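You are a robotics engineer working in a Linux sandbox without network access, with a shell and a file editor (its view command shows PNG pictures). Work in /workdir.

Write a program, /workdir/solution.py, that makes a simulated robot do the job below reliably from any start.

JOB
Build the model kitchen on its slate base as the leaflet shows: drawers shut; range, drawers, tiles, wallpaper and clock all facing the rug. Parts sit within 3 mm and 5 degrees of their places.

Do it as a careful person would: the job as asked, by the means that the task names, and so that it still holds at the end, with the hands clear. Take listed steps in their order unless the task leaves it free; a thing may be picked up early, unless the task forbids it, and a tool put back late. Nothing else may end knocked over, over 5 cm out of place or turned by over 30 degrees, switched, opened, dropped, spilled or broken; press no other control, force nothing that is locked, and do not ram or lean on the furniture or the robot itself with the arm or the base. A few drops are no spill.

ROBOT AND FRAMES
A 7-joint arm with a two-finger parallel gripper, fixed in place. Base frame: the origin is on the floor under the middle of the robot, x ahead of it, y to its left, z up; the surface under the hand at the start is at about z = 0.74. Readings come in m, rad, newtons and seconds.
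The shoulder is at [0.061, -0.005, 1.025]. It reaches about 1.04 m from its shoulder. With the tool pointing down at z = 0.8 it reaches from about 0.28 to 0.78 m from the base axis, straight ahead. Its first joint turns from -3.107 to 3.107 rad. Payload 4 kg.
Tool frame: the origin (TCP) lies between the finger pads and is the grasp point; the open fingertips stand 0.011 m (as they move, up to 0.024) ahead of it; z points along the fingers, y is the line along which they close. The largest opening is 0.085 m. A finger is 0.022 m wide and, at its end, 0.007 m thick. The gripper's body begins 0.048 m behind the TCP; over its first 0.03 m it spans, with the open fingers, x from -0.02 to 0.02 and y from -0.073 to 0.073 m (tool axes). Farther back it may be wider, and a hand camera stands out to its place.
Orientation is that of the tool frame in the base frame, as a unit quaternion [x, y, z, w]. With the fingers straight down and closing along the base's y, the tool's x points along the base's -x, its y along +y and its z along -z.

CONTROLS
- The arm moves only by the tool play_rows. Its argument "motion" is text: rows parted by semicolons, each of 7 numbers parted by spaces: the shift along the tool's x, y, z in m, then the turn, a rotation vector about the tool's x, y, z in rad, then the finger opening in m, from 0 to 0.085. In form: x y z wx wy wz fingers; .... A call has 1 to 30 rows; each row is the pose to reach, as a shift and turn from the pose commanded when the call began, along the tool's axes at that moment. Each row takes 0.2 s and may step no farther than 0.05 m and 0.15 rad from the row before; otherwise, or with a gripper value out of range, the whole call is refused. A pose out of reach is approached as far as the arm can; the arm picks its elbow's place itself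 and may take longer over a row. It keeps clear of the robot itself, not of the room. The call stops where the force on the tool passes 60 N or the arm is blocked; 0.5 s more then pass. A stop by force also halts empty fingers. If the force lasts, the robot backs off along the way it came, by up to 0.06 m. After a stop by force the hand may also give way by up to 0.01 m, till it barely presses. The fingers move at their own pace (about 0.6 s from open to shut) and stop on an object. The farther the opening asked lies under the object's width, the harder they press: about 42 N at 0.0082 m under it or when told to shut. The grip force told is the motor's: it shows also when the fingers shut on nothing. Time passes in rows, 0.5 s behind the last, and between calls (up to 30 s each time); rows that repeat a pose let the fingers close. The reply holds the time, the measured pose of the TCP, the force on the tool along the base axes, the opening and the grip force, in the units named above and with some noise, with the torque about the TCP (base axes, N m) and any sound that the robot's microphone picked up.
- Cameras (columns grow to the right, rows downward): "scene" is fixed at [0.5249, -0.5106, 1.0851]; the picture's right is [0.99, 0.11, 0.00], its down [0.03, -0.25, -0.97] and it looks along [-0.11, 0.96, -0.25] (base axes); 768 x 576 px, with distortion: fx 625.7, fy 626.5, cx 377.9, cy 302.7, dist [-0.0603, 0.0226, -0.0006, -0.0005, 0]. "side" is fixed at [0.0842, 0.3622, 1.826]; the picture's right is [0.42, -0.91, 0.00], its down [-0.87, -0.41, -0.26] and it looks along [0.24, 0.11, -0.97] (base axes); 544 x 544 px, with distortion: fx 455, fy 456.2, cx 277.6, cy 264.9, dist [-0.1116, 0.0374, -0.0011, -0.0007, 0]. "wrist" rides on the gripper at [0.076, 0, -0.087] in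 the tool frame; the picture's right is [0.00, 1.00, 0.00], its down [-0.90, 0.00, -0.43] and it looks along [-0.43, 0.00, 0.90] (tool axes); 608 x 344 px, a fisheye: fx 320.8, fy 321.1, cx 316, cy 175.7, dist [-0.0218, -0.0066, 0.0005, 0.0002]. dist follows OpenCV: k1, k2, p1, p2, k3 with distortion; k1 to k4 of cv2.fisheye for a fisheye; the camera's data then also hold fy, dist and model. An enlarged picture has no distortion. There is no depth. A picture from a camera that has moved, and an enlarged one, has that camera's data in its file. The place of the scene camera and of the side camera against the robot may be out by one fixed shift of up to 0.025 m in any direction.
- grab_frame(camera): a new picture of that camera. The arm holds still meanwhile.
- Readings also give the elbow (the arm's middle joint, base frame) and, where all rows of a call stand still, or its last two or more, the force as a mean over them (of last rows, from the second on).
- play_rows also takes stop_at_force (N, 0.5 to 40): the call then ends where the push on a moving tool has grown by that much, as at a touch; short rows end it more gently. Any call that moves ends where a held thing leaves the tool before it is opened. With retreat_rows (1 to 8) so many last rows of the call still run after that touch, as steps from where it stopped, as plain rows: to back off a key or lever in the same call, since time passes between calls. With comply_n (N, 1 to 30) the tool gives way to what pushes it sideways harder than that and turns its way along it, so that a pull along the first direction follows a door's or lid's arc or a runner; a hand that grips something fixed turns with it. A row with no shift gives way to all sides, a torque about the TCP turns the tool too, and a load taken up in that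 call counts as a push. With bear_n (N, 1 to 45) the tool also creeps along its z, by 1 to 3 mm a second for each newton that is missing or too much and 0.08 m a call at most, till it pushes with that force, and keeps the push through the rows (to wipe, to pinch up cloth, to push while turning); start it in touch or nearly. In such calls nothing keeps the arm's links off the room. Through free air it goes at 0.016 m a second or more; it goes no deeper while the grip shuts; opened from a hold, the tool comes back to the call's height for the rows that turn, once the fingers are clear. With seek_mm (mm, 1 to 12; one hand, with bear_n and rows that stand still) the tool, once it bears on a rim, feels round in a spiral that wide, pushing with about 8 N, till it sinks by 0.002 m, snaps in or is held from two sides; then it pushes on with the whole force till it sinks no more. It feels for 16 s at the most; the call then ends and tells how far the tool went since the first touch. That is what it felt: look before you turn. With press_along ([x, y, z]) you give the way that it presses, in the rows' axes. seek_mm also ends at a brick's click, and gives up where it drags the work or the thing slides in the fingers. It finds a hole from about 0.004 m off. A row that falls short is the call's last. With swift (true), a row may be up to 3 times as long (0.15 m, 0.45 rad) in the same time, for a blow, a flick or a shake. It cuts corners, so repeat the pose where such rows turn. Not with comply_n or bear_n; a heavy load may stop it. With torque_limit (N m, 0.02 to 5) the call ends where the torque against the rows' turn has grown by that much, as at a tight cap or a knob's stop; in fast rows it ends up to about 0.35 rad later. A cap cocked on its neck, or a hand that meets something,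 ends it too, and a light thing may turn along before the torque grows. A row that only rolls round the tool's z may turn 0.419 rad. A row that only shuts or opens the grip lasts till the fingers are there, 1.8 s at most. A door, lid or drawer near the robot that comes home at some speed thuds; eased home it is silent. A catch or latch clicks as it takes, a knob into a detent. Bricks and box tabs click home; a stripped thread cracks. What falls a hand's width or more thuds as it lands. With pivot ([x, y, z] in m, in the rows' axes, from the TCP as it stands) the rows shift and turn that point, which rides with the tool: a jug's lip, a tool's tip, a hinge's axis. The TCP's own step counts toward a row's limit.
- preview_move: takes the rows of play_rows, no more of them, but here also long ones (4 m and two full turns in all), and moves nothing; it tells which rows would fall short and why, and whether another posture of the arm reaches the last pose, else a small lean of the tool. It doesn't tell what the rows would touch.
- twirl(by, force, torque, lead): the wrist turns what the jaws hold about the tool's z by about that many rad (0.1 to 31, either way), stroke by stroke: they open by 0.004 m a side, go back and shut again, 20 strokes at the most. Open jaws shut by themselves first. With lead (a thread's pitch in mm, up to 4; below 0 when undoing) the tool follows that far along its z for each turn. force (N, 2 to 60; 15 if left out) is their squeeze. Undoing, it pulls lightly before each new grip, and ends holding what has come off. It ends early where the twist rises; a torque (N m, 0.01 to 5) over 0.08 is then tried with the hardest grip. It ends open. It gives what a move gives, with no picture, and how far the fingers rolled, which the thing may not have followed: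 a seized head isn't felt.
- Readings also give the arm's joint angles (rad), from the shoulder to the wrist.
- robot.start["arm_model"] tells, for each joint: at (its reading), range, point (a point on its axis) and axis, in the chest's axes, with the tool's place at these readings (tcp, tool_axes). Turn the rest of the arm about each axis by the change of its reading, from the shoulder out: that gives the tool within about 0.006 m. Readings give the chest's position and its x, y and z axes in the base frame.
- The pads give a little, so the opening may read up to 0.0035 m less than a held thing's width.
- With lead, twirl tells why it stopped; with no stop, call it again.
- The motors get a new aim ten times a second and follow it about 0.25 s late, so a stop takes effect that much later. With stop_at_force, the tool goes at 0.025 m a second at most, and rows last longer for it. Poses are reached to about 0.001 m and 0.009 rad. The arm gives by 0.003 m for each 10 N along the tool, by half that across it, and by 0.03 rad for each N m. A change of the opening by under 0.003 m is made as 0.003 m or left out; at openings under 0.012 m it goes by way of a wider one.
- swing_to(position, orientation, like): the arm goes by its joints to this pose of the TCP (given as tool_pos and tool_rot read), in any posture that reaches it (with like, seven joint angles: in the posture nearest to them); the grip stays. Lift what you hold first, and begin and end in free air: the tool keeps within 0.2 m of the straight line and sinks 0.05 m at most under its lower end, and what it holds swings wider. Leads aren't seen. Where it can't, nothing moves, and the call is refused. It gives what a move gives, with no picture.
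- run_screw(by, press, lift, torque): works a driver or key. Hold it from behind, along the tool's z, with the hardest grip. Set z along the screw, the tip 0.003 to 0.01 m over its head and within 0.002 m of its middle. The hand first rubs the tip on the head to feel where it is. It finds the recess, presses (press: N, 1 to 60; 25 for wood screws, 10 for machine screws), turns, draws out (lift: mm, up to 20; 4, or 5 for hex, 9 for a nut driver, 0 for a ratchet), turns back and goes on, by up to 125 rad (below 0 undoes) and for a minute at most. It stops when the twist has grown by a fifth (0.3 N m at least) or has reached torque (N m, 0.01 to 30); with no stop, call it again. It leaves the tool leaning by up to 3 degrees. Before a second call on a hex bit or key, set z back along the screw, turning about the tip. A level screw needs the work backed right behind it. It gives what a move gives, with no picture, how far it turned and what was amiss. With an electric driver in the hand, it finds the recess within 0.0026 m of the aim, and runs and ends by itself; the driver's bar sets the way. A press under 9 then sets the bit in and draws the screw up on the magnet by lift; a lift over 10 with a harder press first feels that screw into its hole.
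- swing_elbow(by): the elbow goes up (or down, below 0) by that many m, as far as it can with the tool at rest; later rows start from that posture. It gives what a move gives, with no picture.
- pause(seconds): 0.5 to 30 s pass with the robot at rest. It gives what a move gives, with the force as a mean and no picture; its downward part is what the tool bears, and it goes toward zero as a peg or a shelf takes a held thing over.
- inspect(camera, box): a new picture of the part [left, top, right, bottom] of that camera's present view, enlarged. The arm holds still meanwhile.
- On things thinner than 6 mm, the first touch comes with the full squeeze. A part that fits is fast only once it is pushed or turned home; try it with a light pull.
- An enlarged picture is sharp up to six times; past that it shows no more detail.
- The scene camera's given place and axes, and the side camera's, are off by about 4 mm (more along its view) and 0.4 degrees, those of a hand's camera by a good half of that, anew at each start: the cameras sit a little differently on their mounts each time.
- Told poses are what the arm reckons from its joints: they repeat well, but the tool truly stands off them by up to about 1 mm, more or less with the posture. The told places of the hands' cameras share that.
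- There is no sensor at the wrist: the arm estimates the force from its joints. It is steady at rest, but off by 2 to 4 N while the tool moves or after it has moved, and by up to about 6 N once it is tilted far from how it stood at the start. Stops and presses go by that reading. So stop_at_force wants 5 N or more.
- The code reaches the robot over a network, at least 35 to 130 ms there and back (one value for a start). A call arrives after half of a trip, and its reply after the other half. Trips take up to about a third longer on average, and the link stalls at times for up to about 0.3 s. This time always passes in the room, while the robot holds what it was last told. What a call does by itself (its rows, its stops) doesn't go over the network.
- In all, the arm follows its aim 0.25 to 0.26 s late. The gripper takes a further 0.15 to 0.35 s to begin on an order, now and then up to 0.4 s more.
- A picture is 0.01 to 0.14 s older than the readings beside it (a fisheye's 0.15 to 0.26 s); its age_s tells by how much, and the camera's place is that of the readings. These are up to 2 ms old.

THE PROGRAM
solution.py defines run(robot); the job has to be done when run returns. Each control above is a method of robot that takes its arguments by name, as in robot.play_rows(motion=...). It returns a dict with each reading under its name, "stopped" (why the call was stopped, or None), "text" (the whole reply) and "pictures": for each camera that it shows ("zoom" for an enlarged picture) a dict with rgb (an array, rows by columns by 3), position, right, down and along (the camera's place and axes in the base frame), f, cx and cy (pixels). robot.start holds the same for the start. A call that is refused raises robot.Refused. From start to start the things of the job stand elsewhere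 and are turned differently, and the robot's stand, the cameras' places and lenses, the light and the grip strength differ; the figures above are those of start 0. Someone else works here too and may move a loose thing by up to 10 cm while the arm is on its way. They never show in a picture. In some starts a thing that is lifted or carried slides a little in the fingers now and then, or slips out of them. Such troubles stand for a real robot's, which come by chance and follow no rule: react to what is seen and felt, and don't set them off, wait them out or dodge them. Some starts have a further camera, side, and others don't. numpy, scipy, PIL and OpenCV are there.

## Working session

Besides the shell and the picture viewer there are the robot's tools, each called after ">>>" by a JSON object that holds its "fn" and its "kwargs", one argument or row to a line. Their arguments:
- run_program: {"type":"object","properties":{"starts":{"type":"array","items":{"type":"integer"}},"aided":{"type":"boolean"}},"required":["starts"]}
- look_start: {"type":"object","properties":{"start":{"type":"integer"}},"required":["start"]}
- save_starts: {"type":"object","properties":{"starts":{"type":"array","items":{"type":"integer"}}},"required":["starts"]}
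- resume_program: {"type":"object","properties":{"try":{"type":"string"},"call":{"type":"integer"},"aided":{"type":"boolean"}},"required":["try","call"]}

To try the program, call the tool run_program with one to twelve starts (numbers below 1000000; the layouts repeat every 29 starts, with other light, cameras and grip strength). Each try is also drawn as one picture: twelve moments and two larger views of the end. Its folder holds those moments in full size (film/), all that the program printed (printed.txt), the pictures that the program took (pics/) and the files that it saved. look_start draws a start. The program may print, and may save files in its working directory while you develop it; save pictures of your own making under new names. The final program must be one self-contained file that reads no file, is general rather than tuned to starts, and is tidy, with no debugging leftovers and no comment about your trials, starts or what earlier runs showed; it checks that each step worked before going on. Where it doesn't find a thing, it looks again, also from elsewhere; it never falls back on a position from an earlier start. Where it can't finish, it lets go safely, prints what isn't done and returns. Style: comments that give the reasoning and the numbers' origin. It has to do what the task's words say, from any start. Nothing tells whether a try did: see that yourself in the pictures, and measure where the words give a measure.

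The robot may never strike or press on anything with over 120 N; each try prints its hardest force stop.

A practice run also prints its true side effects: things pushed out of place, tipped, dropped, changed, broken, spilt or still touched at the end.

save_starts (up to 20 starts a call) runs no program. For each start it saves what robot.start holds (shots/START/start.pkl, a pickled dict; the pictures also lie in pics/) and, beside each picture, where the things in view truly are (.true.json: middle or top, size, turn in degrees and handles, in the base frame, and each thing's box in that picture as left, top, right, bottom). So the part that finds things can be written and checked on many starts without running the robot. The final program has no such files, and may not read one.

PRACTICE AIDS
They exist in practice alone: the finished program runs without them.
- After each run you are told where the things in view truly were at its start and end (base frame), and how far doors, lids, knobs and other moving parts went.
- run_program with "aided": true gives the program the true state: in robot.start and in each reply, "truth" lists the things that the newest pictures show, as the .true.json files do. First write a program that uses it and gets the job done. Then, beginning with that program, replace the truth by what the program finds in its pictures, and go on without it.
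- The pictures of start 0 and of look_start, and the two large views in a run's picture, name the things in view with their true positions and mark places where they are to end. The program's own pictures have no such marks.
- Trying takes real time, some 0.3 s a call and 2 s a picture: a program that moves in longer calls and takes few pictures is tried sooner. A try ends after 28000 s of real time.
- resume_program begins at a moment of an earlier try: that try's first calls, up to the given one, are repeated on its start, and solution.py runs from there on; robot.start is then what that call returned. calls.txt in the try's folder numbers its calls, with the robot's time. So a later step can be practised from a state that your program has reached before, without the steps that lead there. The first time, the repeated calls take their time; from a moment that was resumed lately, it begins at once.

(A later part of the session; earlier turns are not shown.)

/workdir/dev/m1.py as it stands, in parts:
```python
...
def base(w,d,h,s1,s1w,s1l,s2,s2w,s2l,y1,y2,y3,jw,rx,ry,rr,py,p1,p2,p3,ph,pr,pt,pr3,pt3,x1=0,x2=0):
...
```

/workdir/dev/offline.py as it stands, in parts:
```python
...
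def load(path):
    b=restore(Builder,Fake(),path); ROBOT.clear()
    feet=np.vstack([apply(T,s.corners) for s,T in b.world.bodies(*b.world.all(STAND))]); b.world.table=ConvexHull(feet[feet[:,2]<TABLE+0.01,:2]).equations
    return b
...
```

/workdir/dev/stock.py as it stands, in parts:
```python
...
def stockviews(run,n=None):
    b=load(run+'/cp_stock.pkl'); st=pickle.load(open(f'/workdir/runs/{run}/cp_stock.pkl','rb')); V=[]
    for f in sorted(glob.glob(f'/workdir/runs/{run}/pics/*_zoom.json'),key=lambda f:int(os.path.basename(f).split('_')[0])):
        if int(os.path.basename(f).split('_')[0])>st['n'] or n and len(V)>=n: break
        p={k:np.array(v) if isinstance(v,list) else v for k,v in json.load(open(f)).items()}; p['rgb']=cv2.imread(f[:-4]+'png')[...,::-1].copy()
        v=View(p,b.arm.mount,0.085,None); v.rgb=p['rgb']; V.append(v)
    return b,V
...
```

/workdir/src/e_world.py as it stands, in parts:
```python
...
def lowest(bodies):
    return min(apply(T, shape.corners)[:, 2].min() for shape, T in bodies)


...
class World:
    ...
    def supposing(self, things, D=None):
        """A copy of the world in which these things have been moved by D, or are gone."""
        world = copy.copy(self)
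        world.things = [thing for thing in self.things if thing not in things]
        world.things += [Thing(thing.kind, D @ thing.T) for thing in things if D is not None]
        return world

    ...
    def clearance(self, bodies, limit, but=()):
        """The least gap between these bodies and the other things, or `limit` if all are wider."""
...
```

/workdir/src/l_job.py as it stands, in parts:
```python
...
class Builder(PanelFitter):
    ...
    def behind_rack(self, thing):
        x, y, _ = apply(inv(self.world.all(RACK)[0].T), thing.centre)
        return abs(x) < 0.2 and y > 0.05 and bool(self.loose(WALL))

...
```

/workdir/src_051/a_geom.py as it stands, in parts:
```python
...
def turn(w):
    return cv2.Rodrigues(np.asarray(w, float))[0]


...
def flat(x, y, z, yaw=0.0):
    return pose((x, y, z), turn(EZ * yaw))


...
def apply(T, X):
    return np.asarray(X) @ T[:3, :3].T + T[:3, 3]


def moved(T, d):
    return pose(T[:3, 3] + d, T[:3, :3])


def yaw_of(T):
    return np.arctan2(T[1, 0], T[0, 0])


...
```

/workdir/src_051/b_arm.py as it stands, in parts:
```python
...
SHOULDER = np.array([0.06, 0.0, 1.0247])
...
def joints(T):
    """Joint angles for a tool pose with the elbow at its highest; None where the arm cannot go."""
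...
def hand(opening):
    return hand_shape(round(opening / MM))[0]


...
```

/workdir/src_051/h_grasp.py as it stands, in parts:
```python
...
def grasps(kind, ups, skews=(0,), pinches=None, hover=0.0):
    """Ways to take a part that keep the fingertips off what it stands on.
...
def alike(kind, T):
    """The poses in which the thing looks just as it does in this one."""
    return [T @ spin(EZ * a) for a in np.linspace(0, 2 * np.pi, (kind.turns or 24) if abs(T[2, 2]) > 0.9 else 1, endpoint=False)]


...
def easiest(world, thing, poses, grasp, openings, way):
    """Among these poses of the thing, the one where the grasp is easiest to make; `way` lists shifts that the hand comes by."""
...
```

```bash
cd /workdir; cat src/d_parts.py | sed -n 1,165p
```

```text
# ---------------------------------------------------------------- the kit, as measured in pictures
# Each part has its origin under its middle, x along its width and its front towards -y.

def band(x0, x1, y0, y1, bright=True):
    """The long edges of a stripe painted on the plane z = 0."""
    corners = [(x0, y0, 0), (x1, y0, 0), (x1, y1, 0), (x0, y1, 0)][::1 if bright else -1]
    return [(a, b, EZ) for a, b in zip(corners, corners[1:] + corners[:1]) if np.abs(np.subtract(a, b)).max() > 3]


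def ring(x, y, r, bright):
    a = np.linspace(0, 2 * np.pi, 33)[::1 if bright else -1]
    corners = np.c_[x + r * np.cos(a), y + r * np.sin(a), 0 * a]
    return [(p, q, EZ) for p, q in zip(corners, corners[1:])]


def hole(x, r):
    """The dark mouth of a hole in the underside."""
    return [(p, q, -EZ) for p, q, _ in ring(x, 0, r, True)]


def peg(x, y, z, height, radius):
    return lathe([(radius, z), (radius, z + height - 2.5), (0.72 * radius, z + height)], x, y, 12)


BASE_HEIGHT = 22 * MM
PEG_ROW, TILE_SLOT, WALL_SLOT = 13.2, 43.55, 63.5


def base_shape():
    """The base, with its origin on top: two slots, the joints of the slates and the rug's rings."""
    paint = band(-125.6, 125.6, WALL_SLOT - 3.8, WALL_SLOT + 3.8, False) + band(-95.7, 95.7, TILE_SLOT - 3.25, TILE_SLOT + 3.25, False)
    for y, x0, x1 in ((24.6, -130, 130), (-8.4, -130, 130), (-41.4, -130, -15), (-41.4, 48, 130)):
        paint += band(x0, x1, y - 0.74, y + 0.74)
    for first, y0, y1 in ((-83.2, 27, 34), (-110, -6, 22), (-83.2, -39, -10), (-110, -72, -44)):
        for x in np.arange(first, 130, 50.93):
            if y0 > -10 or not -15 < x < 48:
                paint += band(x - 0.74, x + 0.74, y0, y1)
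    for k in range(7):
        paint += ring(16, -44.7, 26.5 - 3 * k, k % 2 == 0)
    pegs = [peg(s * x, PEG_ROW, 0, 7, r) for x, r in ((40.4, 4.2), (81, 3.2), (113, 3.2)) for s in (1, -1)]
    return Shape([box(-134.8, 134.8, -74.4, 74.4, -BASE_HEIGHT / MM, 0)] + pegs, paint, 4)


def carcass_shape():
    sides = [box(-29, -25.5, -23.5, 23.5, 0, 68.6), box(25.5, 29, -23.5, 23.5, 0, 68.6), box(-25.5, 25.5, 20.5, 23.5, 0, 68.6)]
    boards = [box(-25.5, 25.5, -23.5, 20.5, *z) for z in ((0, 9.1), (26.1, 28.6), (45.6, 48.1), (65.1, 68.6))]
    return Shape(sides + boards + [peg(x, -2.3, 68.6, 4.4, 3) for x in (-16, 16)])


def drawer_shape():
    return Shape([box(-27.3, 27.3, -23.5, -19.5, 0, 17.2), box(-24.6, -21.6, -19.5, 23.5, 0, 15.7), box(21.6, 24.6, -19.5, 23.5, 0, 15.7),
                  box(-21.6, 21.6, 20.5, 23.5, 0, 15.7), box(-21.6, 21.6, -19.5, 20.5, 0, 2)])


def range_shape():
    """A block under a plate with three pegs; five bright handles stand off its front."""
    front = pose((0, -25.7, 0), turn(EX * np.pi / 2))
    handles = [band(x - 4.6, x + 4.6, z - 1.2, z + 1.2) for x, z in ((-51.7, 50), (35.8, 50), (-51.7, 22.3), (-2.8, 22.3), (35.8, 22.3))]
    blocks = [box(-66.4, 66.4, -25.5, 25.5, 67.3, 71.3), box(-66.4, 66.4, -23.6, 25.5, 0, 67.3)]
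    return Shape(blocks + [peg(x, 0.2, 71.3, 5.5, 3) for x in (-42, 6.2, 45.2)],
                 [(*apply(front, (a, b)), -EY) for a, b, _ in sum(handles, [])], 3)


def mantel_shape():
    return Shape([box(-101, 101, -9.9, 9.9, 14, 17.3), box(-99, 99, -7.5, 7.5, 0, 14), box(55.2, 65.2, -2.3, 2.3, 17.3, 22.2),
                  peg(-64.9, 0, 17.3, 5.4, 2.7), peg(-19.7, 0, 17.3, 5.4, 2.7)], step=3)


def clock_shape():
    """A drum on a foot; only the front has the dark dial."""
    a = np.arange(25) * np.pi / 12
    dial = np.c_[12 * np.cos(a), np.full(25, -6), 20.9 - 12 * np.sin(a)]
    drum = lathe([(14.1, -5.9), (14.1, 5.9)])[:, [0, 2, 1]] + [0, 0, 20.9]
    return Shape([drum, box(-10.9, 10.9, -6.85, 6.85, 0, 8.2)], [(p, q, -EY) for p, q in zip(dial, dial[1:])])


def leaflet_shape():
    """An A3 sheet with a printed grid of four by three pictures, leaning back over its foot plate; the origin is under its lower edge."""
    sheet = pose((0, 0, 5), turn(EX * 60 * DEG))
    frame = [stroke for x in np.linspace(-201, 201, 5) for stroke in band(x - 0.6, x + 0.6, 7, 270, False)]
    frame += [stroke for y in np.linspace(7.3, 270, 4) for stroke in band(-201, 201, y - 0.6, y + 0.6, False)]
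    return Shape([apply(sheet, box(-210, 210, 0, 300, -3, 0)), box(-203, 203, 10, 192, 0, 4)],
                 [(*apply(sheet, (a, b)), sheet[:3, 2]) for a, b, _ in frame], 8)


class Kind:
    """A sort of thing: its shape, its tones against the table's, and how often it looks the same in a turn."""

    def __init__(self, name, shape, colours=(0, 0, 0), turns=1, lying=None):
        self.name, self.shape, self.colours, self.turns = name, shape, np.atleast_2d(colours), turns
        self.lying = self.colours if lying is None else np.array(lying)  # its tones once it has fallen over
        self.upright = flat(0, 0, -shape.lo[2])
        self.core = (shape.p[shape.sharp].min(0) + shape.p[shape.sharp].max(0)) / 2  # the middle, not counting leaves and scones

    def tones(self, T):
        return self.colours if T[2, 2] > 0.9 else self.lying

    def marks(self):
        """The edges that tell its front from its back: those that a half turn does not bring onto others."""
        p = self.shape.p
        return self.shape.weighted(1 * ((cKDTree(p * [-1, -1, 1]).query(p)[0] > 2.6 * MM) | self.shape.bright.any(1)))

    def rests(self):
        """The ways in which it can lie on a level surface, from upright to upside down."""
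        faces, middle, poses = ConvexHull(self.shape.corners).equations, self.core, [self.upright]
        for down in {ROUND: (EY,), 2: (EY, EX), 1: (EY, -EY, EX, -EX)}[self.turns] + (EZ,):
            # It lies on the face of its hull that is under its middle.
            *normal, offset = min(faces[faces[:, :3] @ down > 0.1], key=lambda f: -(f[:3] @ middle + f[3]) / (f[:3] @ down))
            R = Rotation.align_vectors([-EZ, np.cross(down, EZ) + EX * down[2]], [normal, np.cross(down, EZ) + EX * down[2]], [1e3, 1])[0].as_matrix()
            poses.append(pose(-(R @ middle) * [1, 1, 0] - EZ * offset, R))
        return poses


ROUND = 0
BASE = Kind("base", base_shape(), (-0.3, 0, -0.05))
CARCASS = Kind("carcass", carcass_shape(), (-0.14, 0.28, 0.31))
DRAWER = Kind("drawer", drawer_shape(), (-0.22, 0.15, 0.11))
WORKTOP = Kind("worktop", Shape([box(-28.9, 28.9, -25.4, 25.4, 0, 7.6)], hole(-16, 3.5) + hole(16, 3.5)), (-0.67, -0.03, -0.09), 2)
RANGE = Kind("range", range_shape(), [(-0.66, -0.08, -0.1), (-0.9, -0.6, -0.15)])
SCONES = Kind("scone board", Shape([lathe([(17, 0), (17, 9.5)])], hole(0, 3.7), vague=[lathe([(13.5, 9.5), (12.5, 18)], sides=12)]), (-0.3, 0.29, 0.26), ROUND)
LID = Kind("hotplate lid", Shape([lathe([(15, 0), (15, 4)]), lathe([(15.5, 4), (15.5, 9.1), (12, 10), (7, 10.7), (1, 11)])], hole(0, 3.7)),
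           (0, 0.02, 0.04), ROUND)
TILES = Kind("tile panel", Shape([box(-95, 95, -3, 3, 0, 130)], step=4))
MANTEL = Kind("mantel", mantel_shape(), (-0.12, 0.22, 0.3))
POT, LEAVES, BRASS, DIAL = (-0.4, 0.65, 0.13), (-0.8, -0.45, 0.16), (-0.14, 0.23, 0.38), (-0.95, -0.08, -0.13)
PLANT = Kind("plant", Shape([lathe([(7.9, 0), (9.5, 15.8)])], hole(0, 3.3), vague=[lathe([(5, 15.8), (9, 26), (4, 35)], sides=12)]),
             [(-0.7, -0.1, 0.06), POT, LEAVES], ROUND, [POT, LEAVES])
VASE = Kind("vase", Shape([lathe([(6.9, 0), (9.4, 5), (9.1, 12.3), (3.55, 18.3)]), lathe([(3.55, 18.3), (3.55, 21)])], hole(0, 3.3)),
            (-0.35, -0.6, -0.23), ROUND)
CLOCK = Kind("clock", clock_shape(), BRASS, lying=[BRASS, DIAL])
WALL = Kind("wallpaper wall", Shape([box(-124.5, 124.5, -3.5, 3.5, 0, 196)], step=4))
RACK = Kind("rack", Shape([box(-90, 90, *y, 0, 23.5) for y in ((-19, -4), (4, 38), (46, 61))], step=4))
# The two panels stand in the rack's slots, whose floors are 5 mm up; the wall leans back a little.
IN_RACK = {TILES: flat(0, 0, 5 * MM), WALL: pose((0, 42 * MM, 5 * MM), turn(EX * -1.5 * DEG))}
FULL_RACK = Kind("full rack", Shape([solid / MM for solid in RACK.shape.solids]
                                    + [apply(T, kind.shape.corners) / MM for kind, T in IN_RACK.items()], step=6), (-0.2, 0, 0))
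LEAFLET = Kind("leaflet", leaflet_shape(), (0.1, -0.02, -0.05))
STAND = Kind("scene camera", Shape([box(-80, 80, -80, 80, -350, 80)], step=20))  # with room to spare
# The spares of another job lie beside the kit; the nuts look much like the lids.
NUT = Kind("nut", Shape([lathe([(12.4, 0), (12.4, 8), (10.7, 14), (6.2, 18.5), (1, 20)])]), (0.05, 0.02, 0.03), ROUND)
HINGE = Kind("hinge", Shape([box(-12, 12, -62, 62, 0, 10), box(-17, 17, 56, 80, 0, 30)], step=4), (-0.65, -0.29, -0.08))

# Large things first: what is found is ruled out as a place for the smaller ones.
STOCK = {RANGE: 1, CARCASS: 2, MANTEL: 1, DRAWER: 6, WORKTOP: 2, HINGE: 2, SCONES: 1, VASE: 1, PLANT: 1, CLOCK: 1, LID: 2, NUT: 4}

# Where the pads may pinch: the closing axis and the block between them (mm). The first is the best;
# the last ones are for parts that are hard to reach or have fallen over.
PINCHES = {
    CARCASS: [(EX, box(-29, 29, -8, 8, 46, 66)), (EY, box(-8, 8, -23.5, 23.5, 45, 68)), (EX, box(-29, 29, -8, 8, 60, 68)),
              (EY, box(-8, 8, -23.5, 23.5, 61, 68)), (EX, box(-29, 29, -8, 8, 8, 28)), (EY, box(-8, 8, -23.5, 23.5, 2, 28))],
    DRAWER: [(EX, box(-27.3, 27.3, -23.5, -19.5, 2, 16)), (EY, box(-8, 8, -23.5, 23.5, 2, 15)), (EX, box(-24.6, 24.6, -4, 12, 2, 15))],
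    WORKTOP: [(EX, box(-28.9, 28.9, -8, 8, 2, 7.6)), (EY, box(-8, 8, -25.4, 25.4, 2, 7.6))],
    RANGE: [(EY, box(x - 8, x + 8, -25.4, 25.4, *z)) for z in ((48, 70), (62, 70), (8, 30)) for x in (0, -35, 35)]
           + [(EZ, box(x - 8, x + 8, -15, 15, 0, 71.3)) for x in (-18, 26)],
    SCONES: [(EX, box(-17, 17, -3, 3, 2, 9.5))],
    LID: [(EX, box(-15.5, 15.5, -3, 3, 3, 9))],
    MANTEL: [(EY, box(x - 8, x + 8, -9.9, 9.9, 5, 17.3)) for x in (0, -40, 40, -80, 80)] + [(EZ, box(2, 18, -7, 7, 0, 17.3))],
    PLANT: [(EX, box(-9.5, 9.5, -3, 3, 10, 15.8))],  # a cone creeps up the pads, so it starts near their tips
    VASE: [(EX, box(-9.4, 9.4, -3, 3, 4, 12))],
    CLOCK: [(EY, box(-8, 8, -6.85, 6.85, 2, 8.2)), (EX, box(-14.1, 14.1, -5, 5, 17, 25))],
}
```

```bash
cd /workdir; grep -n -i "vase" runs/056_start145/log.txt | cut -c1-170 | head -24; cat > dev/v145.py <<'E'
exec(open('/workdir/dev/offline.py').read())
b=load('056_start145/cp_16.pkl')
for t in b.world.things:
    if t.place is None: print(t.kind.name, np.round(apply(inv(b.base.T),t.T[:3,3])/MM), round(yaw_of(inv(b.base.T)@t.T)/DEG))
print(b.world.fences, b.base.T, apply(inv(b.base.T),SHOULDER))
E
python3 dev/v145.py; cat src/e_world.py | sed -n 1,110p; sed -n '/^def joints/,/^class/p' src/b_arm.py
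```

```text
34:[284] vase 0.65 -> vase 0.74 [382.31 240.83]
719:[2110] === 17 vase
720:[2123]   fit#343 vase 0.76 222 [ 0.3  -0.18 -0.  ] -0.0 
721:[2123] plan vase 1.32 [ 0.   -8.57 27.54] [ 0.    0.64 -0.77] 0.0278 0.0308
724:[2133]   fit#344 vase 0.91 73 [-0.04 -0.13  0.  ] -0.0 
725:[2133]   fit#344 vase 0.91 73 [-0.04 -0.13  0.  ] -0.0 
726:[2135]   fit#345 vase 0.09 74 [-0.27 -0.11 -0.  ] 0.0 
727:[2135] TROUBLE the vase has been moved
728:[2157] vase 0.63 -> vase 0.74 [359.79 326.47]
729:[2157] === 17 vase
730:[2165]   fit#352 vase 0.74 221 [ 0.34 -0.12 -0.  ] 0.0 
731:[2165] TROUBLE no way to take the vase
732:[2175] === 17 vase
733:[2183]   fit#354 vase 0.74 221 [-0.03 -0.24  0.  ] 0.0 
734:[2183] TROUBLE no way to take the vase
791:[2389] === 17 vase
792:[2438]   fit#366 vase 0.75 221 [ 0.18  0.27 -0.  ] 0.0 
793:[2438] TROUBLE no way to take the vase
794:[2448] === 17 vase
795:[2456]   fit#368 vase 0.75 221 [-0.09  0.06 -0.  ] 0.0 
796:[2456] TROUBLE no way to take the vase
797:[2467] === 17 vase
798:[2475]   fit#370 vase 0.72 221 [ 0.08 -0.34  0.  ] -0.0 
799:[2475] TROUBLE no way to take the vase
scene camera [ 647. -709.  361.] 45
base [0. 0. 0.] 0
rack [-273.  181.  -22.] 19
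wallpaper wall [-287.  221.  -17.] 19
leaflet [117. 203. -22.] -2
vase [382. 241. -22.] 45
clock [264. -96. -22.] -80
nut [-478.  -10.  -22.] 45
{'left': (array([ 0.71, -0.71,  0.  ]), array([-0.02,  0.86,  0.76])), 'right': (array([-0.71,  0.71,  0.  ]), array([0.81, 0.02, 0.76])), 'back': (array([-0.71, -0.71,  0.  ]), array([0.68, 0.72, 0.76]))} [[ 0.71  0.71  0.    0.4 ]
 [-0.71  0.71  0.    0.44]
 [-0.   -0.    1.    0.76]
 [ 0.    0.    0.    1.  ]] [ 0.07 -0.55  0.26]


# ---------------------------------------------------------------- what stands where, and ways through it

class Trouble(Exception):
    """A step did not go as planned."""


class Thing:
    def __init__(self, kind, T):
        self.kind, self.shape, self.T = kind, kind.shape, T
        self.place = None  # its number in PLACES once it is built in
        self.doubtful = False  # found again after it got away, and not yet studied

    @property
    def centre(self):
        return apply(self.T, self.shape.middle)

    @property
    def body(self):
        return self.shape, self.T


SIGHT = CAMERA[:3, :3] @ unit(np.array([0, -0.16, 1]))  # the middle of what the fingers leave free
GAZES = np.array([(0, 0, 0, side, -lean, roll) for lean in np.arange(-0.45, 1.1, 0.1) for side in np.arange(-3, 4) * 0.2
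                  for roll in np.arange(-6, 7) * 0.47])
GAZE_AXES = np.array([from_polar(gaze)[:3, :3] for gaze in GAZES])
CRUISE_MARGIN, LOW_MARGIN = 12 * MM, 7 * MM
SWEEP = np.array([0.5, 1, 1, 0.2, 0.2, 0.13])  # how far a unit of each polar number moves the hand's corners


def lowest(bodies):
    return min(apply(T, shape.corners)[:, 2].min() for shape, T in bodies)


def unwound(T):
    """Polar numbers whose roll counts on as the wrist's last joint does."""
    c, q = polar(T), joints(T)
    return c if q is None else np.r_[c[:5], q[6] + wrap(c[5] - q[6])]


class World:
    def __init__(self):
        self.things = []
        self.fences = {}  # planes (inward normal, a point) beyond which the room is unknown
        self.table = None  # lines (outward normal, offset) within which there is table for sure
        self.random = np.random.default_rng(0)

    def add(self, kind, T):
        self.things.append(Thing(kind, T))
        return self.things[-1]

    def all(self, kind):
        return [thing for thing in self.things if thing.kind is kind]

    def supposing(self, things, D=None):
        """A copy of the world in which these things have been moved by D, or are gone."""
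        world = copy.copy(self)
        world.things = [thing for thing in self.things if thing not in things]
        world.things += [Thing(thing.kind, D @ thing.T) for thing in things if D is not None]
        return world

    def bodies(self, *but):
        return [thing.body for thing in self.things if thing not in but]

    def clearance(self, bodies, limit, but=()):
        """The least gap between these bodies and the other things, or `limit` if all are wider."""
        others = self.bodies(*but)
        centres = np.array([apply(T, shape.middle) for shape, T in others]).reshape(-1, 3)
        radii = np.array([shape.radius for shape, _ in others])
        for shape, T in bodies:
            corners = apply(T, shape.corners)
            limit = min(limit, *(((corners - point) @ normal).min() for normal, point in self.fences.values()), np.inf)
            away = np.linalg.norm(centres - centres.clip(corners.min(0), corners.max(0)), axis=1) - radii
            for k in np.flatnonzero(away < max(limit, 0)):
                limit = gap(shape, T, *others[k], limit)
        return limit

    def route(self, start, goal, load, floor, but=()):
        """Legs of tool poses that take the load (shapes with their poses in the tool frame) to the goal.

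        Legs are straight in polar numbers, so they curve round the robot. Trees of legs grow from
        both ends, first upwards, until a free leg joins them.
        """
        def at(T):
            return [(shape, T @ G) for shape, G in load]

        ends = np.array([unwound(start), unwound(goal)])
        tight = np.array([self.clearance(at(T), CRUISE_MARGIN, but) for T in (start, goal)]) - MM
        low = np.array([lowest(at(T)) for T in (start, goal)]) - 2 * MM

        def leg(a, b):
            count = int(np.linalg.norm((b - a) * SWEEP) / 0.012) + 1
            return a + (b - a) * (np.arange(1, count + 1) / count)[:, None]

        def free(a, b):
            for c in self.random.permutation(leg(a, b)):
                # Where an end is tight or low, the way may be so too, but only close to that end.
                T, gone = from_polar(c), np.linalg.norm((c - ends) * SWEEP, axis=1)
                margin = min(CRUISE_MARGIN, *(tight + 0.1 * gone))
                if joints(T) is None and gone[0] > 0.03 or lowest(at(T)) < min(floor, *(low + 0.3 * gone)):
                    return False
                if self.clearance(at(T), margin, but) < margin:
                    return False
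            return True

        trees = [[ends[0]]], [[ends[1]]]
        way = list(ends) if free(*ends) else None
        for k in range(1500 * (way is None)):
            mine, theirs = trees[k % 2], trees[1 - k % 2]
def joints(T):
    """Joint angles for a tool pose with the elbow at its highest; None where the arm cannot go."""
    w = T[:3, 3] - HAND * T[:3, 2] - SHOULDER
    d = np.linalg.norm(w)
    if d > REACH or np.hypot(w[0], w[1]) < 0.23 or d < 0.27:
        return None
    q1 = np.arctan2(w[1], w[0])
    q4 = np.arccos((d * d - UPPER_ARM ** 2 - FOREARM ** 2) / (2 * UPPER_ARM * FOREARM))
    q2 = np.arccos(w[2] / d) - np.arctan2(FOREARM * np.sin(q4), UPPER_ARM + FOREARM * np.cos(q4))
    W = (turn(EZ * q1) @ turn(EY * (q2 + q4))).T @ T[:3, :3]
    q5, q6, q7 = -np.arctan2(W[1, 2], W[0, 2]), np.arccos(np.clip(W[2, 2], -1, 1)), -np.arctan2(-W[2, 1], W[2, 0])
    # Joint 6 ends at 2.04 and joint 7 at 3.05. The shoulder would flip over near q2 = 0, and the wrist
    # where the hand does not bend down from the forearm.
    if q2 < 0.05 or q6 * np.cos(q5) < 0.3 or q6 > 1.97 or abs(q7) > 2.95:
        return None
    return np.array([q1, q2, 0.0, q4, q5, q6, q7])


def fingertip(opening):
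    """How far the fingertips stand ahead of the TCP: they swing on links 57 mm long."""
    return 0.0243 - 0.965 * (0.0569 - np.sqrt(0.05715 ** 2 - (opening / 2 - 0.005) ** 2))


def prism(x, outline):
    """A (y, z) outline drawn out from -x to x."""
    return np.array([(s * x, y, z) for s in (1, -1) for y, z in outline], float)


@functools.lru_cache(None)
def hand_shape(millimetres):
    """Fingers, linkage, body, camera and last arm link at that opening, as measured in pictures."""
    y, tip = millimetres / 2, fingertip(millimetres * MM) / MM
    crank_y, crank_z = np.interp(millimetres, (0, 30, 85), (62, 67, 70)), -np.interp(millimetres, (0, 30, 85), (63, 70, 90))
    finger = [prism(11, [(y, tip), (y + 7, tip), (y + 7, tip - 37.5), (y, tip - 37.5)]),
              prism(7.5, [(y + 7, tip - 6), (y + 13.5, tip - 7), (y + 17, tip - 38), (y + 7, tip - 38)]),
              prism(14, [(y + 5, tip - 38), (y + 14, tip - 33), (y + 31, tip - 41), (crank_y, crank_z),
                         (crank_y, crank_z - 14), (35, -105), (10, -60)]),
              prism(19.5, [(y + 3, tip - 49), (y + 16, tip - 46), (28, -75), (6, -62)])]
    body = [box(-20, 20, -36, 36, -100, -48), lathe([(39, -150), (39, -92)], sides=10),
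            lathe([(47, -370), (47, -150)], sides=10), box(-55, -30, -18, 18, -120, -80),
            box(32, 77, -43, 43, -162, -137)]
    camera = box(35, 98, -18, 18, -120, -80)
    seen = finger + [f * [1, -1, 1] for f in finger] + body[:1]
    return Shape(seen + body[1:] + [camera], step=5), Shape(seen, step=50)


def hand(opening):
    return hand_shape(round(opening / MM))[0]


def bend(twists, errors):
    """How small errors in the joints' readings move the hand."""
    shift, w = np.split(errors @ twists, 2)
    return pose(shift, turn(w))


class Arm:
```

View /workdir/runs/056_start145/film.png

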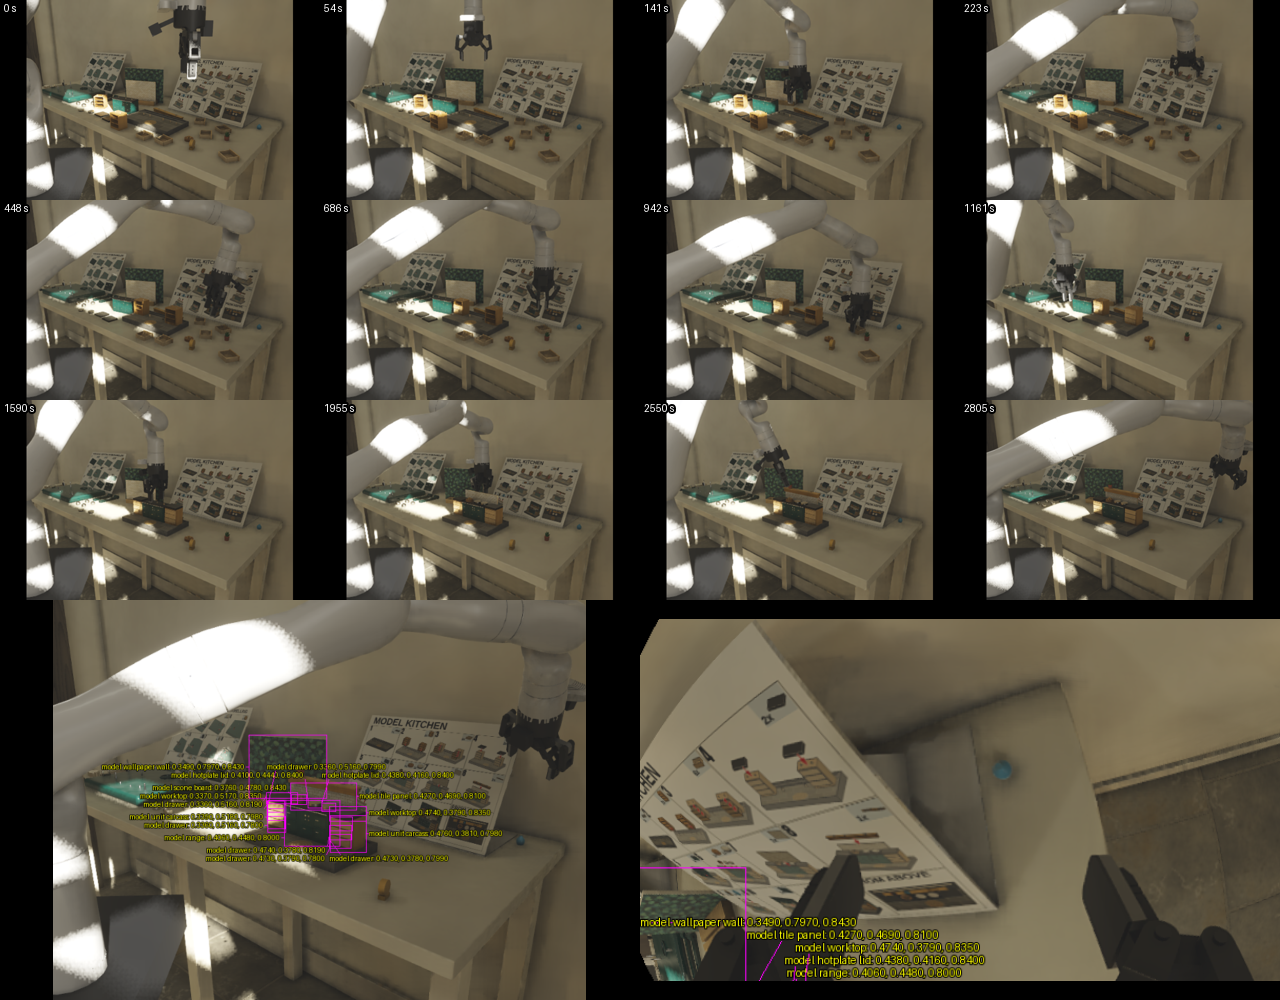

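```bash
cd /workdir; cat > dev/v145.py <<'E'
exec(open('/workdir/dev/offline.py').read())
b=load('056_start145/cp_16.pkl')
v=b.world.all(VASE)[0]; v.T=b.base.T@flat(0.35979,0.32647,-BASE_HEIGHT)
print(np.linalg.norm((v.centre-SHOULDER)[:2]), REACH, HAND)
opts=grasps(VASE,[EZ]); print(len(opts), sorted({round(np.arccos(-g.G[2,2])/DEG) for g in opts}))
for g in opts:
    lean=round(np.arccos(-g.G[2,2])/DEG)
    if lean<35: continue
    out=[]
    for T in alike(VASE,v.T):
        U=T@g.G
        if joints(U) is None or joints(moved(U,EZ*.085)) is None: continue
        room=b.world.clearance([(hand(g.openings[-1]),moved(U,s)) for s in STRAIGHT_UP],0.01,[v])
        d=(inv(b.base.T)@U)[:3,2]
        out.append((round(np.arctan2(d[0],d[1])/DEG),round(room/MM),round((lowest([(hand(g.openings[-1]),U)])-TABLE)/MM)))
    print(lean,round(g.G[2,0],2),out)
E
python3 dev/v145.py; sed -n '/def stage/,/def seat/p' src/j_build.py; sed -n '/def free_spots/,/def nudge/p' src/i_hand.py | head -120; sed -n '/def take/,/def check_hold/p' src/i_hand.py
```

```text
0.9218585806027648 0.722 0.3095
50 [0, 5, 10, 15, 20, 25, 30, 35, 40, 45, 50, 55, 60]
35 -0.57 []
35 0.57 []
35 0.57 []
35 -0.57 []
40 -0.64 []
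40 0.64 [(15, -20, 2)]
40 0.64 [(15, -20, 2)]
40 -0.64 []
45 -0.71 [(30, -21, 2), (0, -13, 2)]
45 0.71 [(30, -21, 2), (15, -20, 2), (0, -13, 2)]
45 0.71 [(0, -13, 2), (30, -21, 2), (15, -20, 2)]
45 -0.71 [(0, -13, 2), (30, -21, 2)]
50 -0.77 [(45, -20, 2)]
50 0.77 [(45, -20, 2)]
50 0.77 [(45, -20, 2)]
50 -0.77 [(45, -20, 2)]
55 -0.82 [(-15, -13, -10)]
55 0.82 [(-15, -13, 2)]
55 0.82 [(-15, -13, 2)]
55 -0.82 [(-15, -13, -10)]
60 -0.87 []
60 0.87 []
60 0.87 []
60 -0.87 []
    def stage(self, thing, place=None):
        """Moves a loose part to a better spot; tells whether there was a way to."""
        plan = self.plan_stage(thing, place)
        if plan:
            log("stage", thing.kind.name, round(plan.cost, 2), plan.grasp.G[:3, 2], round(plan.grasp.skew / DEG), plan.source[2, :3], plan.target[2, :3])  # DEV
            self.take(thing, plan)
            self.set_down(plan.target, plan.release)
        return bool(plan)

    def approach(self, place, seat, shifts):
        """Brings the held part to these shifts from its seat, measuring from each where its support is."""
        support, views = self.part_at(place.on), []
        self.go(moved(self.target(place) @ seat @ inv(self.hold), shifts[0]))
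        for k, shift in enumerate(shifts):
            if k:
                self.steer(moved(self.target(place) @ seat, shift))
            self.check_hold()
            X = support.centre if support.shape.radius < 0.06 else self.target(place)[:3, 3]
            views.append(self.picture(X, min(support.shape.radius + 0.012, 0.1)))
            if support.kind is TILES and len(views) < 2:  # one view does not tell how it leans
                continue
            # The range's dark top hardly shows against the slate, so there the model is measured as a whole.
            anchor, fit = (self.base, self.fit_model(views)) if support.kind is RANGE else (support, self.fit(support, views))
            if fit.share < SEEN:
                raise Lost(anchor, "is not in its place", True)
            self.shift(anchor, fit.T)

    def seat(self, place, plan):
    def free_spots(self, thing, rest):
        """Places on the table with room for the thing, the roomiest and handiest first; its front faces the robot."""
        found = []
        for x, y in itertools.product(np.arange(-0.4, 0.4, 0.02), np.arange(-0.16, 0.2, 0.02)):
            X = apply(self.base.T, (x, y, -BASE_HEIGHT))
            T = flat(*X, polar(pose(X))[0] - np.pi / 2) @ rest
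            if self.world.inland(apply(T, thing.shape.corners)).min() > 0:
                room = self.world.clearance([(thing.shape, T)], 0.04, [thing])
                if room > 8 * MM and all(gap(thing.shape, T, *body, 0.02) >= 0.02 for body in self.reserved):
                    room += 0.4 * gap(thing.shape, T, *self.base.body, 0.08)  # the hand works round the base
                    found.append((abs(polar(T)[1] - 0.52) + 0.2 * np.linalg.norm(X - thing.centre) - 10 * room, T))
        spots = []
        for _, T in sorted(found, key=lambda entry: entry[0]):
            if len(spots) < 5 and all(apart(T, other)[0] > 0.05 for other in spots):
                spots.append(T)
        return spots

    def nudge(self, thing):
    def take(self, thing, plan):
        grasp = plan.grasp
        self.reach_for(thing, plan)
        self.arm.set_grip(grasp.width - SQUEEZE)
        log("  gripped", round(self.arm.opening / MM, 1), grasp.width / MM, self.arm.reply["grasp_force"], self.arm.force)  # DEV
        if not -3.5 * MM < self.arm.opening - grasp.width < 3.5 * MM + 0.04 * abs(grasp.skew):
            raise Lost(thing, "is not in the fingers", True)
        hold = inv(aligned(grasp).G)
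        if not grasp.skew:  # it still stands on the table, which fixes its height and tilt; the pads have centred it
            view = self.view_of(thing)
            closing = view.tool[:3, 1] * [1, 1, 0]
            fit = self.fit(thing, [view], moved(thing.T, closing * ((view.tool - thing.T @ grasp.G)[:3, 3] @ closing)))
            if fit.share < SEEN:
                raise Lost(thing, "has tipped in the fingers", True)
            hold = inv(view.tool) @ fit.T
        self.world.things.remove(thing)
        self.held, self.hold, self.width, self.way_back, self.trace = thing, hold, grasp.width, [], thing.shape
        # A drawer whose back is still in a carcass would lift that too.
        hooks = [other for other in self.world.all(CARCASS)
                 if thing.kind is DRAWER and gap(thing.shape, moved(thing.T, 2 * LIFT), *other.body, 0) < -MM]
        for carcass in hooks[:1]:
            inside = apply(inv(carcass.T) @ thing.T, thing.shape.corners)[:, 1].max() - carcass.shape.lo[1]
            log("  unhook", inside / MM)  # DEV
            self.move([moved(self.arm.aim, -carcass.T[:3, 1] * (inside + 0.012))], stride=0.005)
        on_pegs = lowest([thing.body]) > TABLE + 5 * MM
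        self.move([moved(self.arm.aim, LIFT * (1 + 2 * abs(grasp.skew) + on_pegs))], pressing=bool(grasp.skew))
        if grasp.skew or hooks:
            view = self.held_view()
            fit = self.seek_hold(thing.shape, view, hold, (-8, -4, 0, 4), 0.04)
            log("  turned", round(fit.share, 2), round(self.arm.opening / MM, 1))  # DEV
            # A heavy part turns flat against the pads only as it is brought upright. Until then it is taken to be as planned.
            if fit.share < 0.6 or self.arm.opening > grasp.width + MM:
                return
            self.hold = fit.T
        self.trace = traced(thing.shape, view.tool @ self.hold, view, self.world.bodies())

    def held_view(self):
        shape = self.held.shape
        view = self.arm.picture(apply(self.arm.tool @ self.hold, shape.middle), min(shape.radius + 0.012, 0.12))
        if not self.holding():
            raise Trouble(f"the {self.held.kind.name} has slipped out of the fingers")
        return view

    def seek_hold(self, shape, view, hold, slides, rocking=0.0):
        """The best fit in the tool frame, after sliding by about one of `slides` (mm) and turning either way."""
        twists = spaced(15 * DEG, min(5 * DEG, 4 * MM / shape.radius))
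        tries = [moved(spin(EY * twist) @ hold, EZ * slide * MM) for slide in slides for twist in twists[np.argsort(np.abs(twists))]]
        slack, others = pad_slack(hold, 2 * MM, 0.04) + rocking * np.r_[0.02 * np.abs(hold[1, :3]), np.abs(hold[0, :3])], self.world.bodies()
        fit = max((refine(shape, view.tool @ T, [view], (2, 1.5, 1, 0.6, 0.4, 0.4), slack, others) for T in tries), key=lambda fit: fit.share)
        SAVED[-1].setdefault("fits", []).append((self.held.kind.name, fit.T))  # DEV
        return fit._replace(T=inv(view.tool) @ fit.T)

    def check_hold(self):
```

```bash
cd /workdir; cat > dev/reach.py <<'E'
# how often a part that stands up to 10 cm from its first place has no grasp, with the strict and the relaxed wrist
exec(open('/workdir/dev/offline.py').read())
import inspect,time
src=open('/workdir/src/b_arm.py').read(); src=src[src.index('def joints'):src.index('def fingertip')]
strict=joints
G={}; G.update(globals()); exec(src.replace("q6 * np.cos(q5) < 0.3","q6 * np.cos(q5) < 0.3 and (q6 < 0.45 or abs(q5) > 1.65)"),G); relaxed=G['joints']
rng=np.random.default_rng(1); OPT={k:grasps(k,[EZ]) for k in PINCHES}; SK={k:grasps(k,[EZ],SKEWS) for k in PINCHES}
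def ok(w,t,opts): return any(easiest(w,t,alike(t.kind,t.T),g,g.openings,STRAIGHT_UP)[1] is not None for g in opts)
for run in sys.argv[1:]:
    b=load(run+'/cp_stock.pkl'); n=0; bad=[]
    loose=b.loose(*PINCHES)
    for t in loose:
        T0=t.T
        for k in range(3):
            a=rng.uniform(0,7); t.T=moved(T0,turn(EZ*a)@EX*rng.uniform(.06,.1)); X=apply(inv(b.base.T),t.centre)
            if b.world.clearance([t.body],0.012,[t])<0.01 or X[0]>0.42 or not -0.17<X[1]<0.39: continue
            n+=1
            if X[1]<0.12: continue
            w=b.world.supposing([o for o in loose if o is not t])
            if b.behind_rack(t): w=w.supposing([o for o in w.things if o.kind in (RACK,TILES,WALL)]) 
            joints=strict
            if ok(w,t,OPT[t.kind]) or ok(w,t,SK[t.kind][::3]): continue
            joints=relaxed; bad.append((t.kind.name[:5],round(X[0]/MM),round(X[1]/MM),ok(w,t,OPT[t.kind]) or ok(w,t,SK[t.kind][::3])))
        t.T=T0
    joints=strict
    print(run,n,bad,flush=True)
E
(timeout 280 python3 dev/reach.py 056_start145 056_start107 056_start121 056_start124 056_start129 051_start59 051_start60 051_start61 > /tmp/r1.txt 2>&1 &) ; timeout 280 python3 dev/reach.py 051_start62 051_start63 051_start64 051_start65 051_start66 056_start162 056_start163 056_start67; cat /tmp/r1.txt
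```

```text
051_start62 20 []
051_start63 14 []
051_start64 8 []
051_start65 17 []
051_start66 4 []
056_start162 15 []
056_start163 12 []
056_start67 14 []
056_start145 13 []
056_start107 13 []
056_start121 13 []
056_start124 12 []
```

```bash
cd /workdir; cat /tmp/r1.txt; cat > dev/reach2.py <<'E'
exec(open('/workdir/dev/reach.py').read().split('for run in sys')[0])
b=load(sys.argv[1]+'/cp_stock.pkl'); loose=b.loose(*PINCHES)
for kind in (VASE,LID,CLOCK):
    t=b.world.all(kind)[0]; w=b.world.supposing([o for o in loose if o is not t]); print(kind.name)
    for y in (380,350,320,290,260,230):
        row=''
        for x in (345,360,375,390,405,420):
            t.T=b.base.T@flat(x*MM,y*MM,-BASE_HEIGHT,0.5)@kind.upright
            joints=strict; a=ok(w,t,OPT[kind]) or ok(w,t,SK[kind][::3])
            joints=relaxed; c=a or ok(w,t,OPT[kind]) or ok(w,t,SK[kind][::3])
            row+=' #'[1-a] if a or not c else 'r'
            row+='|'
        print(y,row,flush=True)
E
timeout 500 python3 dev/reach2.py 056_start145
```

```text
056_start145 13 []
056_start107 13 []
056_start121 13 []
056_start124 12 []
056_start129 18 [('carca', -241, 358, False)]
051_start59 17 []
051_start60 11 []
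051_start61 10 []
vase
380 #|#|#|#|#|#|
350 #|#|#|#|r| |
320 #|#|#| | | |
290 #|#| | | | |
260 #| | | | | |
230 #| | | | | |
hotplate lid
380 #|#|#|#|#|#|
350 #|#|#|#|r| |
320 #|#|#| | | |
290 #|#| | | | |
260 #|#| | | | |
230 #| | | | | |
clock
380 #|#|#|#|#|#|
350 #|#|#|#|#|#|
320 #|#|#|#| | |
290 #|#| | | | |
260 #|#| | | | |
230 #| | | | | |
```

```bash
cd /workdir; grep -h "^\[[0-9]*\] clock 0" runs/056_*/log.txt runs/051_*/log.txt | cut -c1-90 | tr '\n' ';' | fold -w 200; echo; grep -n "clock" runs/056_start107/log.txt | cut -c1-130 | head -20;  grep -n "clock" runs/056_start131/log.txt | cut -c1-130 | head; sed -n '/^class Chart/,/^def calibrate/p' src/c_view.py; sed -n '/def study/,/def reach_for/p' src/i_hand.py
```

```text
[422] clock 0.49 -> clock 0.38 [-616.21  208.99];[441] clock 0.44 -> clock 0.47 [-135.57  -90.45];[645] clock 0.39 -> clock 0.48 [-135.66  -90.48];[655] clock 0.37 -> nut 0.35 [-296.33 -133.06];[666] 
clock 0.35 -> clock 0.39 [-25.43 -91.43];[847] clock 0.41 -> clock 0.50 [-125.37  -90.57];[861] clock 0.40 -> clock 0.41 [ 174.37 -156.61];[874] clock 0.35 -> clock 0.26 [451.45 225.85];[880] clock 0.
34 -> clock 0.24 [470.31 296.01];[2724] clock 0.46 -> clock 0.38 [ 174.27 -156.68];[2734] clock 0.41 -> clock 0.12 [ -27.9  -225.38];[2744] clock 0.35 -> clock 0.42 [-275.68 -172.39];[2923] clock 0.41
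 -> clock 0.61 [ 173.68 -156.86];[3014] clock 0.39 -> clock 0.20 [ -25.3  -230.32];[3048] clock 0.36 -> clock 0.36 [ 294.77 -164.35];[356] clock 0.47 -> clock 0.67 [299.9  -37.53];[408] clock 0.40 -> 
clock 0.39 [-50.89 102.68];[743] clock 0.50 -> clock 0.63 [333.31 -52.23];[542] clock 0.45 -> clock 0.47 [339.   197.61];[550] clock 0.40 -> clock 0.37 [455.66 251.38];[561] clock 0.39 -> clock 0.49 [
 178.91 -179.2 ];[569] clock 0.39 -> clock 0.51 [ 154.88 -179.8 ];[359] clock 0.54 -> clock 0.80 [188.76 114.75];[258] clock 0.52 -> clock 0.46 [386.49  90.79];[266] clock 0.36 -> nut 0.47 [273.9  228
.91];[482] clock 0.42 -> clock 0.49 [387.51  90.52];[493] clock 0.33 -> clock 0.37 [ -86.57 -148.18];[305] clock 0.49 -> clock 0.65 [264.   -96.34];[403] clock 0.49 -> clock 0.62 [334.15 150.43];[402]
 clock 0.50 -> clock 0.68 [394.14  86.31];[377] clock 0.54 -> clock 0.71 [292.39 111.54];[255] clock 0.56 -> clock 0.64 [263.81 -96.37];[352] clock 0.45 -> clock 0.54 [377.55 138.91];[334] clock 0.62 
-> clock 0.70 [375.05 -26.55];[387] clock 0.49 -> clock 0.81 [295.41 115.93];[281] clock 0.58 -> clock 0.70 [159.56 120.86];[352] clock 0.52 -> clock 0.68 [299.53 -37.1 ];[341] clock 0.55 -> clock 0.7
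0 [402.48 145.71];[358] clock 0.52 -> clock 0.82 [347.85  82.93];[353] clock 0.52 -> clock 0.73 [332.73 -52.35];[394] clock 0.55 -> clock 0.71 [292.78 111.49];
47:[422] clock 0.49 -> clock 0.38 [-616.21  208.99]
49:[441] clock 0.44 -> clock 0.47 [-135.57  -90.45]
60:[645] clock 0.39 -> clock 0.48 [-135.66  -90.48]
62:[655] clock 0.37 -> nut 0.35 [-296.33 -133.06]
63:[666] clock 0.35 -> clock 0.39 [-25.43 -91.43]
75:[847] clock 0.41 -> clock 0.50 [-125.37  -90.57]
77:[861] clock 0.40 -> clock 0.41 [ 174.37 -156.61]
79:[874] clock 0.35 -> clock 0.26 [451.45 225.85]
80:[880] clock 0.34 -> clock 0.24 [470.31 296.01]
689:[2546] === 18 clock
698:[2724] clock 0.46 -> clock 0.38 [ 174.27 -156.68]
700:[2734] clock 0.41 -> clock 0.12 [ -27.9  -225.38]
702:[2744] clock 0.35 -> clock 0.42 [-275.68 -172.39]
703:[2744] TROUBLE the clock is nowhere to be seen
704:[2747] === 18 clock
719:[2923] clock 0.41 -> clock 0.61 [ 173.68 -156.86]
723:[2947]   fit#367 clock 0.36 309 [ 0.14 -0.43 -0.  ] 2.0 
724:[2947]   fit#367 clock 0.37 311 [-0.32  0.98 -0.  ] 2.2 
727:[2947] TROUBLE the clock has been moved
735:[3014] clock 0.39 -> clock 0.20 [ -25.3  -230.32]
47:[258] clock 0.52 -> clock 0.46 [386.49  90.79]
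48:[266] clock 0.36 -> nut 0.47 [273.9  228.91]
49:[275] hotplate lid 0.35 -> clock 0.48 [387.32  90.56]
69:[452] worktop 0.33 -> clock 0.43 [-106.94 -204.49]
72:[482] clock 0.42 -> clock 0.49 [387.51  90.52]
73:[493] clock 0.33 -> clock 0.37 [ -86.57 -148.18]
74:[509] hotplate lid 0.44 -> clock 0.53 [386.8   90.83]
class Chart:
    """A stretch of a level surface as the views show it, laid out in square cells like a map.

    An edge is sharp only in the layer at its own height; in the others the views disagree on it.
    """

    def __init__(self, views, corner, size, others=(), cell=1.5 * MM):
        self.views, self.corner, self.cell, self.layers = views, corner, cell, {}
        self.size = np.array(size)
        j, i = np.meshgrid(*(np.arange(fft.next_fast_len(int(s / cell))) for s in size))
        self.X = apply(corner, np.stack([j, i, 0 * i], -1) * cell)
        self.masks = [view.uncovered(others) for view in views]
        self.tones, count = np.zeros(self.X.shape, np.float32), np.zeros((*i.shape, 1))
        for tones, mask in self.flattened(2 * LAYER):
            self.tones += tones * mask[..., None]
            count += mask[..., None]
        self.tones /= np.maximum(count, 1)
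        self.seen = count[..., 0] > 0

    def flattened(self, height):
        """Each view's tones in the plane at that height over the surface, and where it sees that plane."""
        corners = self.X[(0, 0, 1), (0, 1, 0)] + EZ * height
        for view, uncovered in zip(self.views, self.masks):
            origin, along, across = apply(inv(view.camera), corners)
            K = np.array([[view.f, 0, view.centre[0]], [0, view.f, view.centre[1]], [0, 0, 1]])
            H = K @ np.c_[along - origin, across - origin, origin]
            shrink = np.clip(self.cell * view.f / abs(view.eye[2] - corners[0, 2]), 1, 8)
            tones, mask = (cv2.warpPerspective(image, H, self.X.shape[1::-1], flags=cv2.INTER_LINEAR | cv2.WARP_INVERSE_MAP)
                           for image in (cv2.GaussianBlur(view.packed * TONE_STEP, (0, 0), 0.3 * shrink), uncovered))
            yield tones, (mask > 252) & ((self.X + EZ * height - view.eye) @ view.camera[:3, 2] > 0)

    def layer(self, height):
        """The spectrum of the edge directions at that height."""
        if height not in self.layers:
            edges, count = np.zeros((*self.X.shape[:2], 2), np.float32), np.zeros(self.X.shape[:2])
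            for tones, mask in self.flattened(height):
                x, y, w, h = cv2.boundingRect(mask.astype(np.uint8))
                if w * h:
                    part = slice(y, y + h), slice(x, x + w)
                    edges[part] += edge_field(tones[part], 1.0, 1.6) * mask[part][..., None]
                    count += mask
            self.layers[height] = fft.fft2(((edges @ [1, 1j]) / np.maximum(count, 1)).astype(np.complex64))
        return self.layers[height]

    def covers(self, X, beyond=0.0):
        Y = apply(inv(self.corner), X)[..., :2]
        return ((Y > -beyond) & (Y < self.size + beyond)).all()

    def candidates(self, shape, rest, sweep, handicap):
        """Scores and places of a shape that rests like that, turned by up to `sweep`; the best first."""
        p, span, up = apply(rest, shape.p), shape.span @ rest[:3, :3].T, rest[2, :3]
        i = ((shape.n1 @ up > 0.01) != (shape.n2 @ up > 0.01)) | (shape.bright.any(1) & (shape.n1 @ up > 0.3))
        i &= shape.sharp & ~shape.hides(shape.p, 10 * up) & (np.hypot(span[:, 0], span[:, 1]) > 0.1 * MM)
        p, span, level = p[i, :2] @ [1, 1j] / self.cell, span[i, :2] @ [1, 1j], np.round(p[i, 2] / LAYER)
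        levels = [k for k in np.unique(level) if np.abs(span[level == k]).sum() > 0.12 * np.abs(span).sum()] or [np.median(level)]
        weights = -span ** 2 / np.abs(span) / np.abs(span[np.isin(level, levels)]).sum()  # the normal's angle, doubled
        best, best_yaw = np.full(self.X.shape[:2], -1.0), np.zeros(self.X.shape[:2])
        for yaw in np.arange(0, sweep + 1e-9, np.clip(1.4 / np.abs(p).max(), 1.5 * DEG, 10 * DEG)):
            spun, spectrum = np.exp(1j * (yaw - yaw_of(self.corner))), 0
            for k in levels:
                template, at = np.zeros(best.shape, np.complex64), np.round(p[level == k] * spun)
                np.add.at(template, (at.imag.astype(int) % len(best), at.real.astype(int) % best.shape[1]), weights[level == k] * spun ** 2)
                spectrum = spectrum + self.layer(k * LAYER) * fft.fft2(template).conj()
            score = fft.ifft2(spectrum).real
            best_yaw[score > best] = yaw
            best = np.maximum(best, score)
        apart_cells = 2 * int(15 * MM / self.cell) + 1
        rank = best - handicap
        i, j = np.nonzero((rank == cv2.dilate(rank, np.ones((apart_cells, apart_cells)))) & (best > 0.25))
        order = np.argsort(-rank[i, j])[:200]
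        return [(best[k], flat(*self.X[k], best_yaw[k])) for k in zip(i[order], j[order])]


def calibrate(shape, T, views, errors):
    def study(self, thing):
        """Measures a loose thing and its neighbours from two sides, which also tells its front from its back."""
        shape, front = thing.shape, -thing.T[:3, 1] if thing.kind.turns == 1 else np.cross(EZ, unit(thing.centre - SHOULDER))
        self.arm.tag = "study"  # DEV
        views = self.looks((around(thing.centre, shape.radius / 2), 0.17 + shape.radius, EZ + side * front, shape.radius + 0.04, [thing])
                           for side in (0.6, -0.6))
        poses = [thing.T] + [about(thing.centre, EZ * np.pi) @ thing.T] * (thing.kind.turns == 1)
        fits = [self.fit(thing, views, T, (4, 3) + CLOSE_FIT) for T in poses]
        fit = max(fits, key=lambda fit: self.marked(thing, fit.T, views) + fit.share)
        if fit.share < SEEN:
            raise Lost(thing, "has been moved", thing.doubtful)
        thing.T, thing.doubtful = fit.T, False
        for other in self.world.things:
            if other is not thing and other.kind in STOCK and other.place is None and np.linalg.norm(other.centre - thing.centre) < 0.11:
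                fit = self.fit(other, views)
                if fit.share > 0.65 and fit.length > 5 * other.shape.radius:
                    other.T = fit.T

    def enter(self, T, **options):
        """A straight move in among the things, noted so that it can be undone."""
        self.way_back.append(self.arm.aim)
        self.move([T], **options)

    def back_out(self):
        while self.way_back:
            self.move([self.way_back.pop()], stride=0.02)

    def reach_for(self, thing, plan):
```

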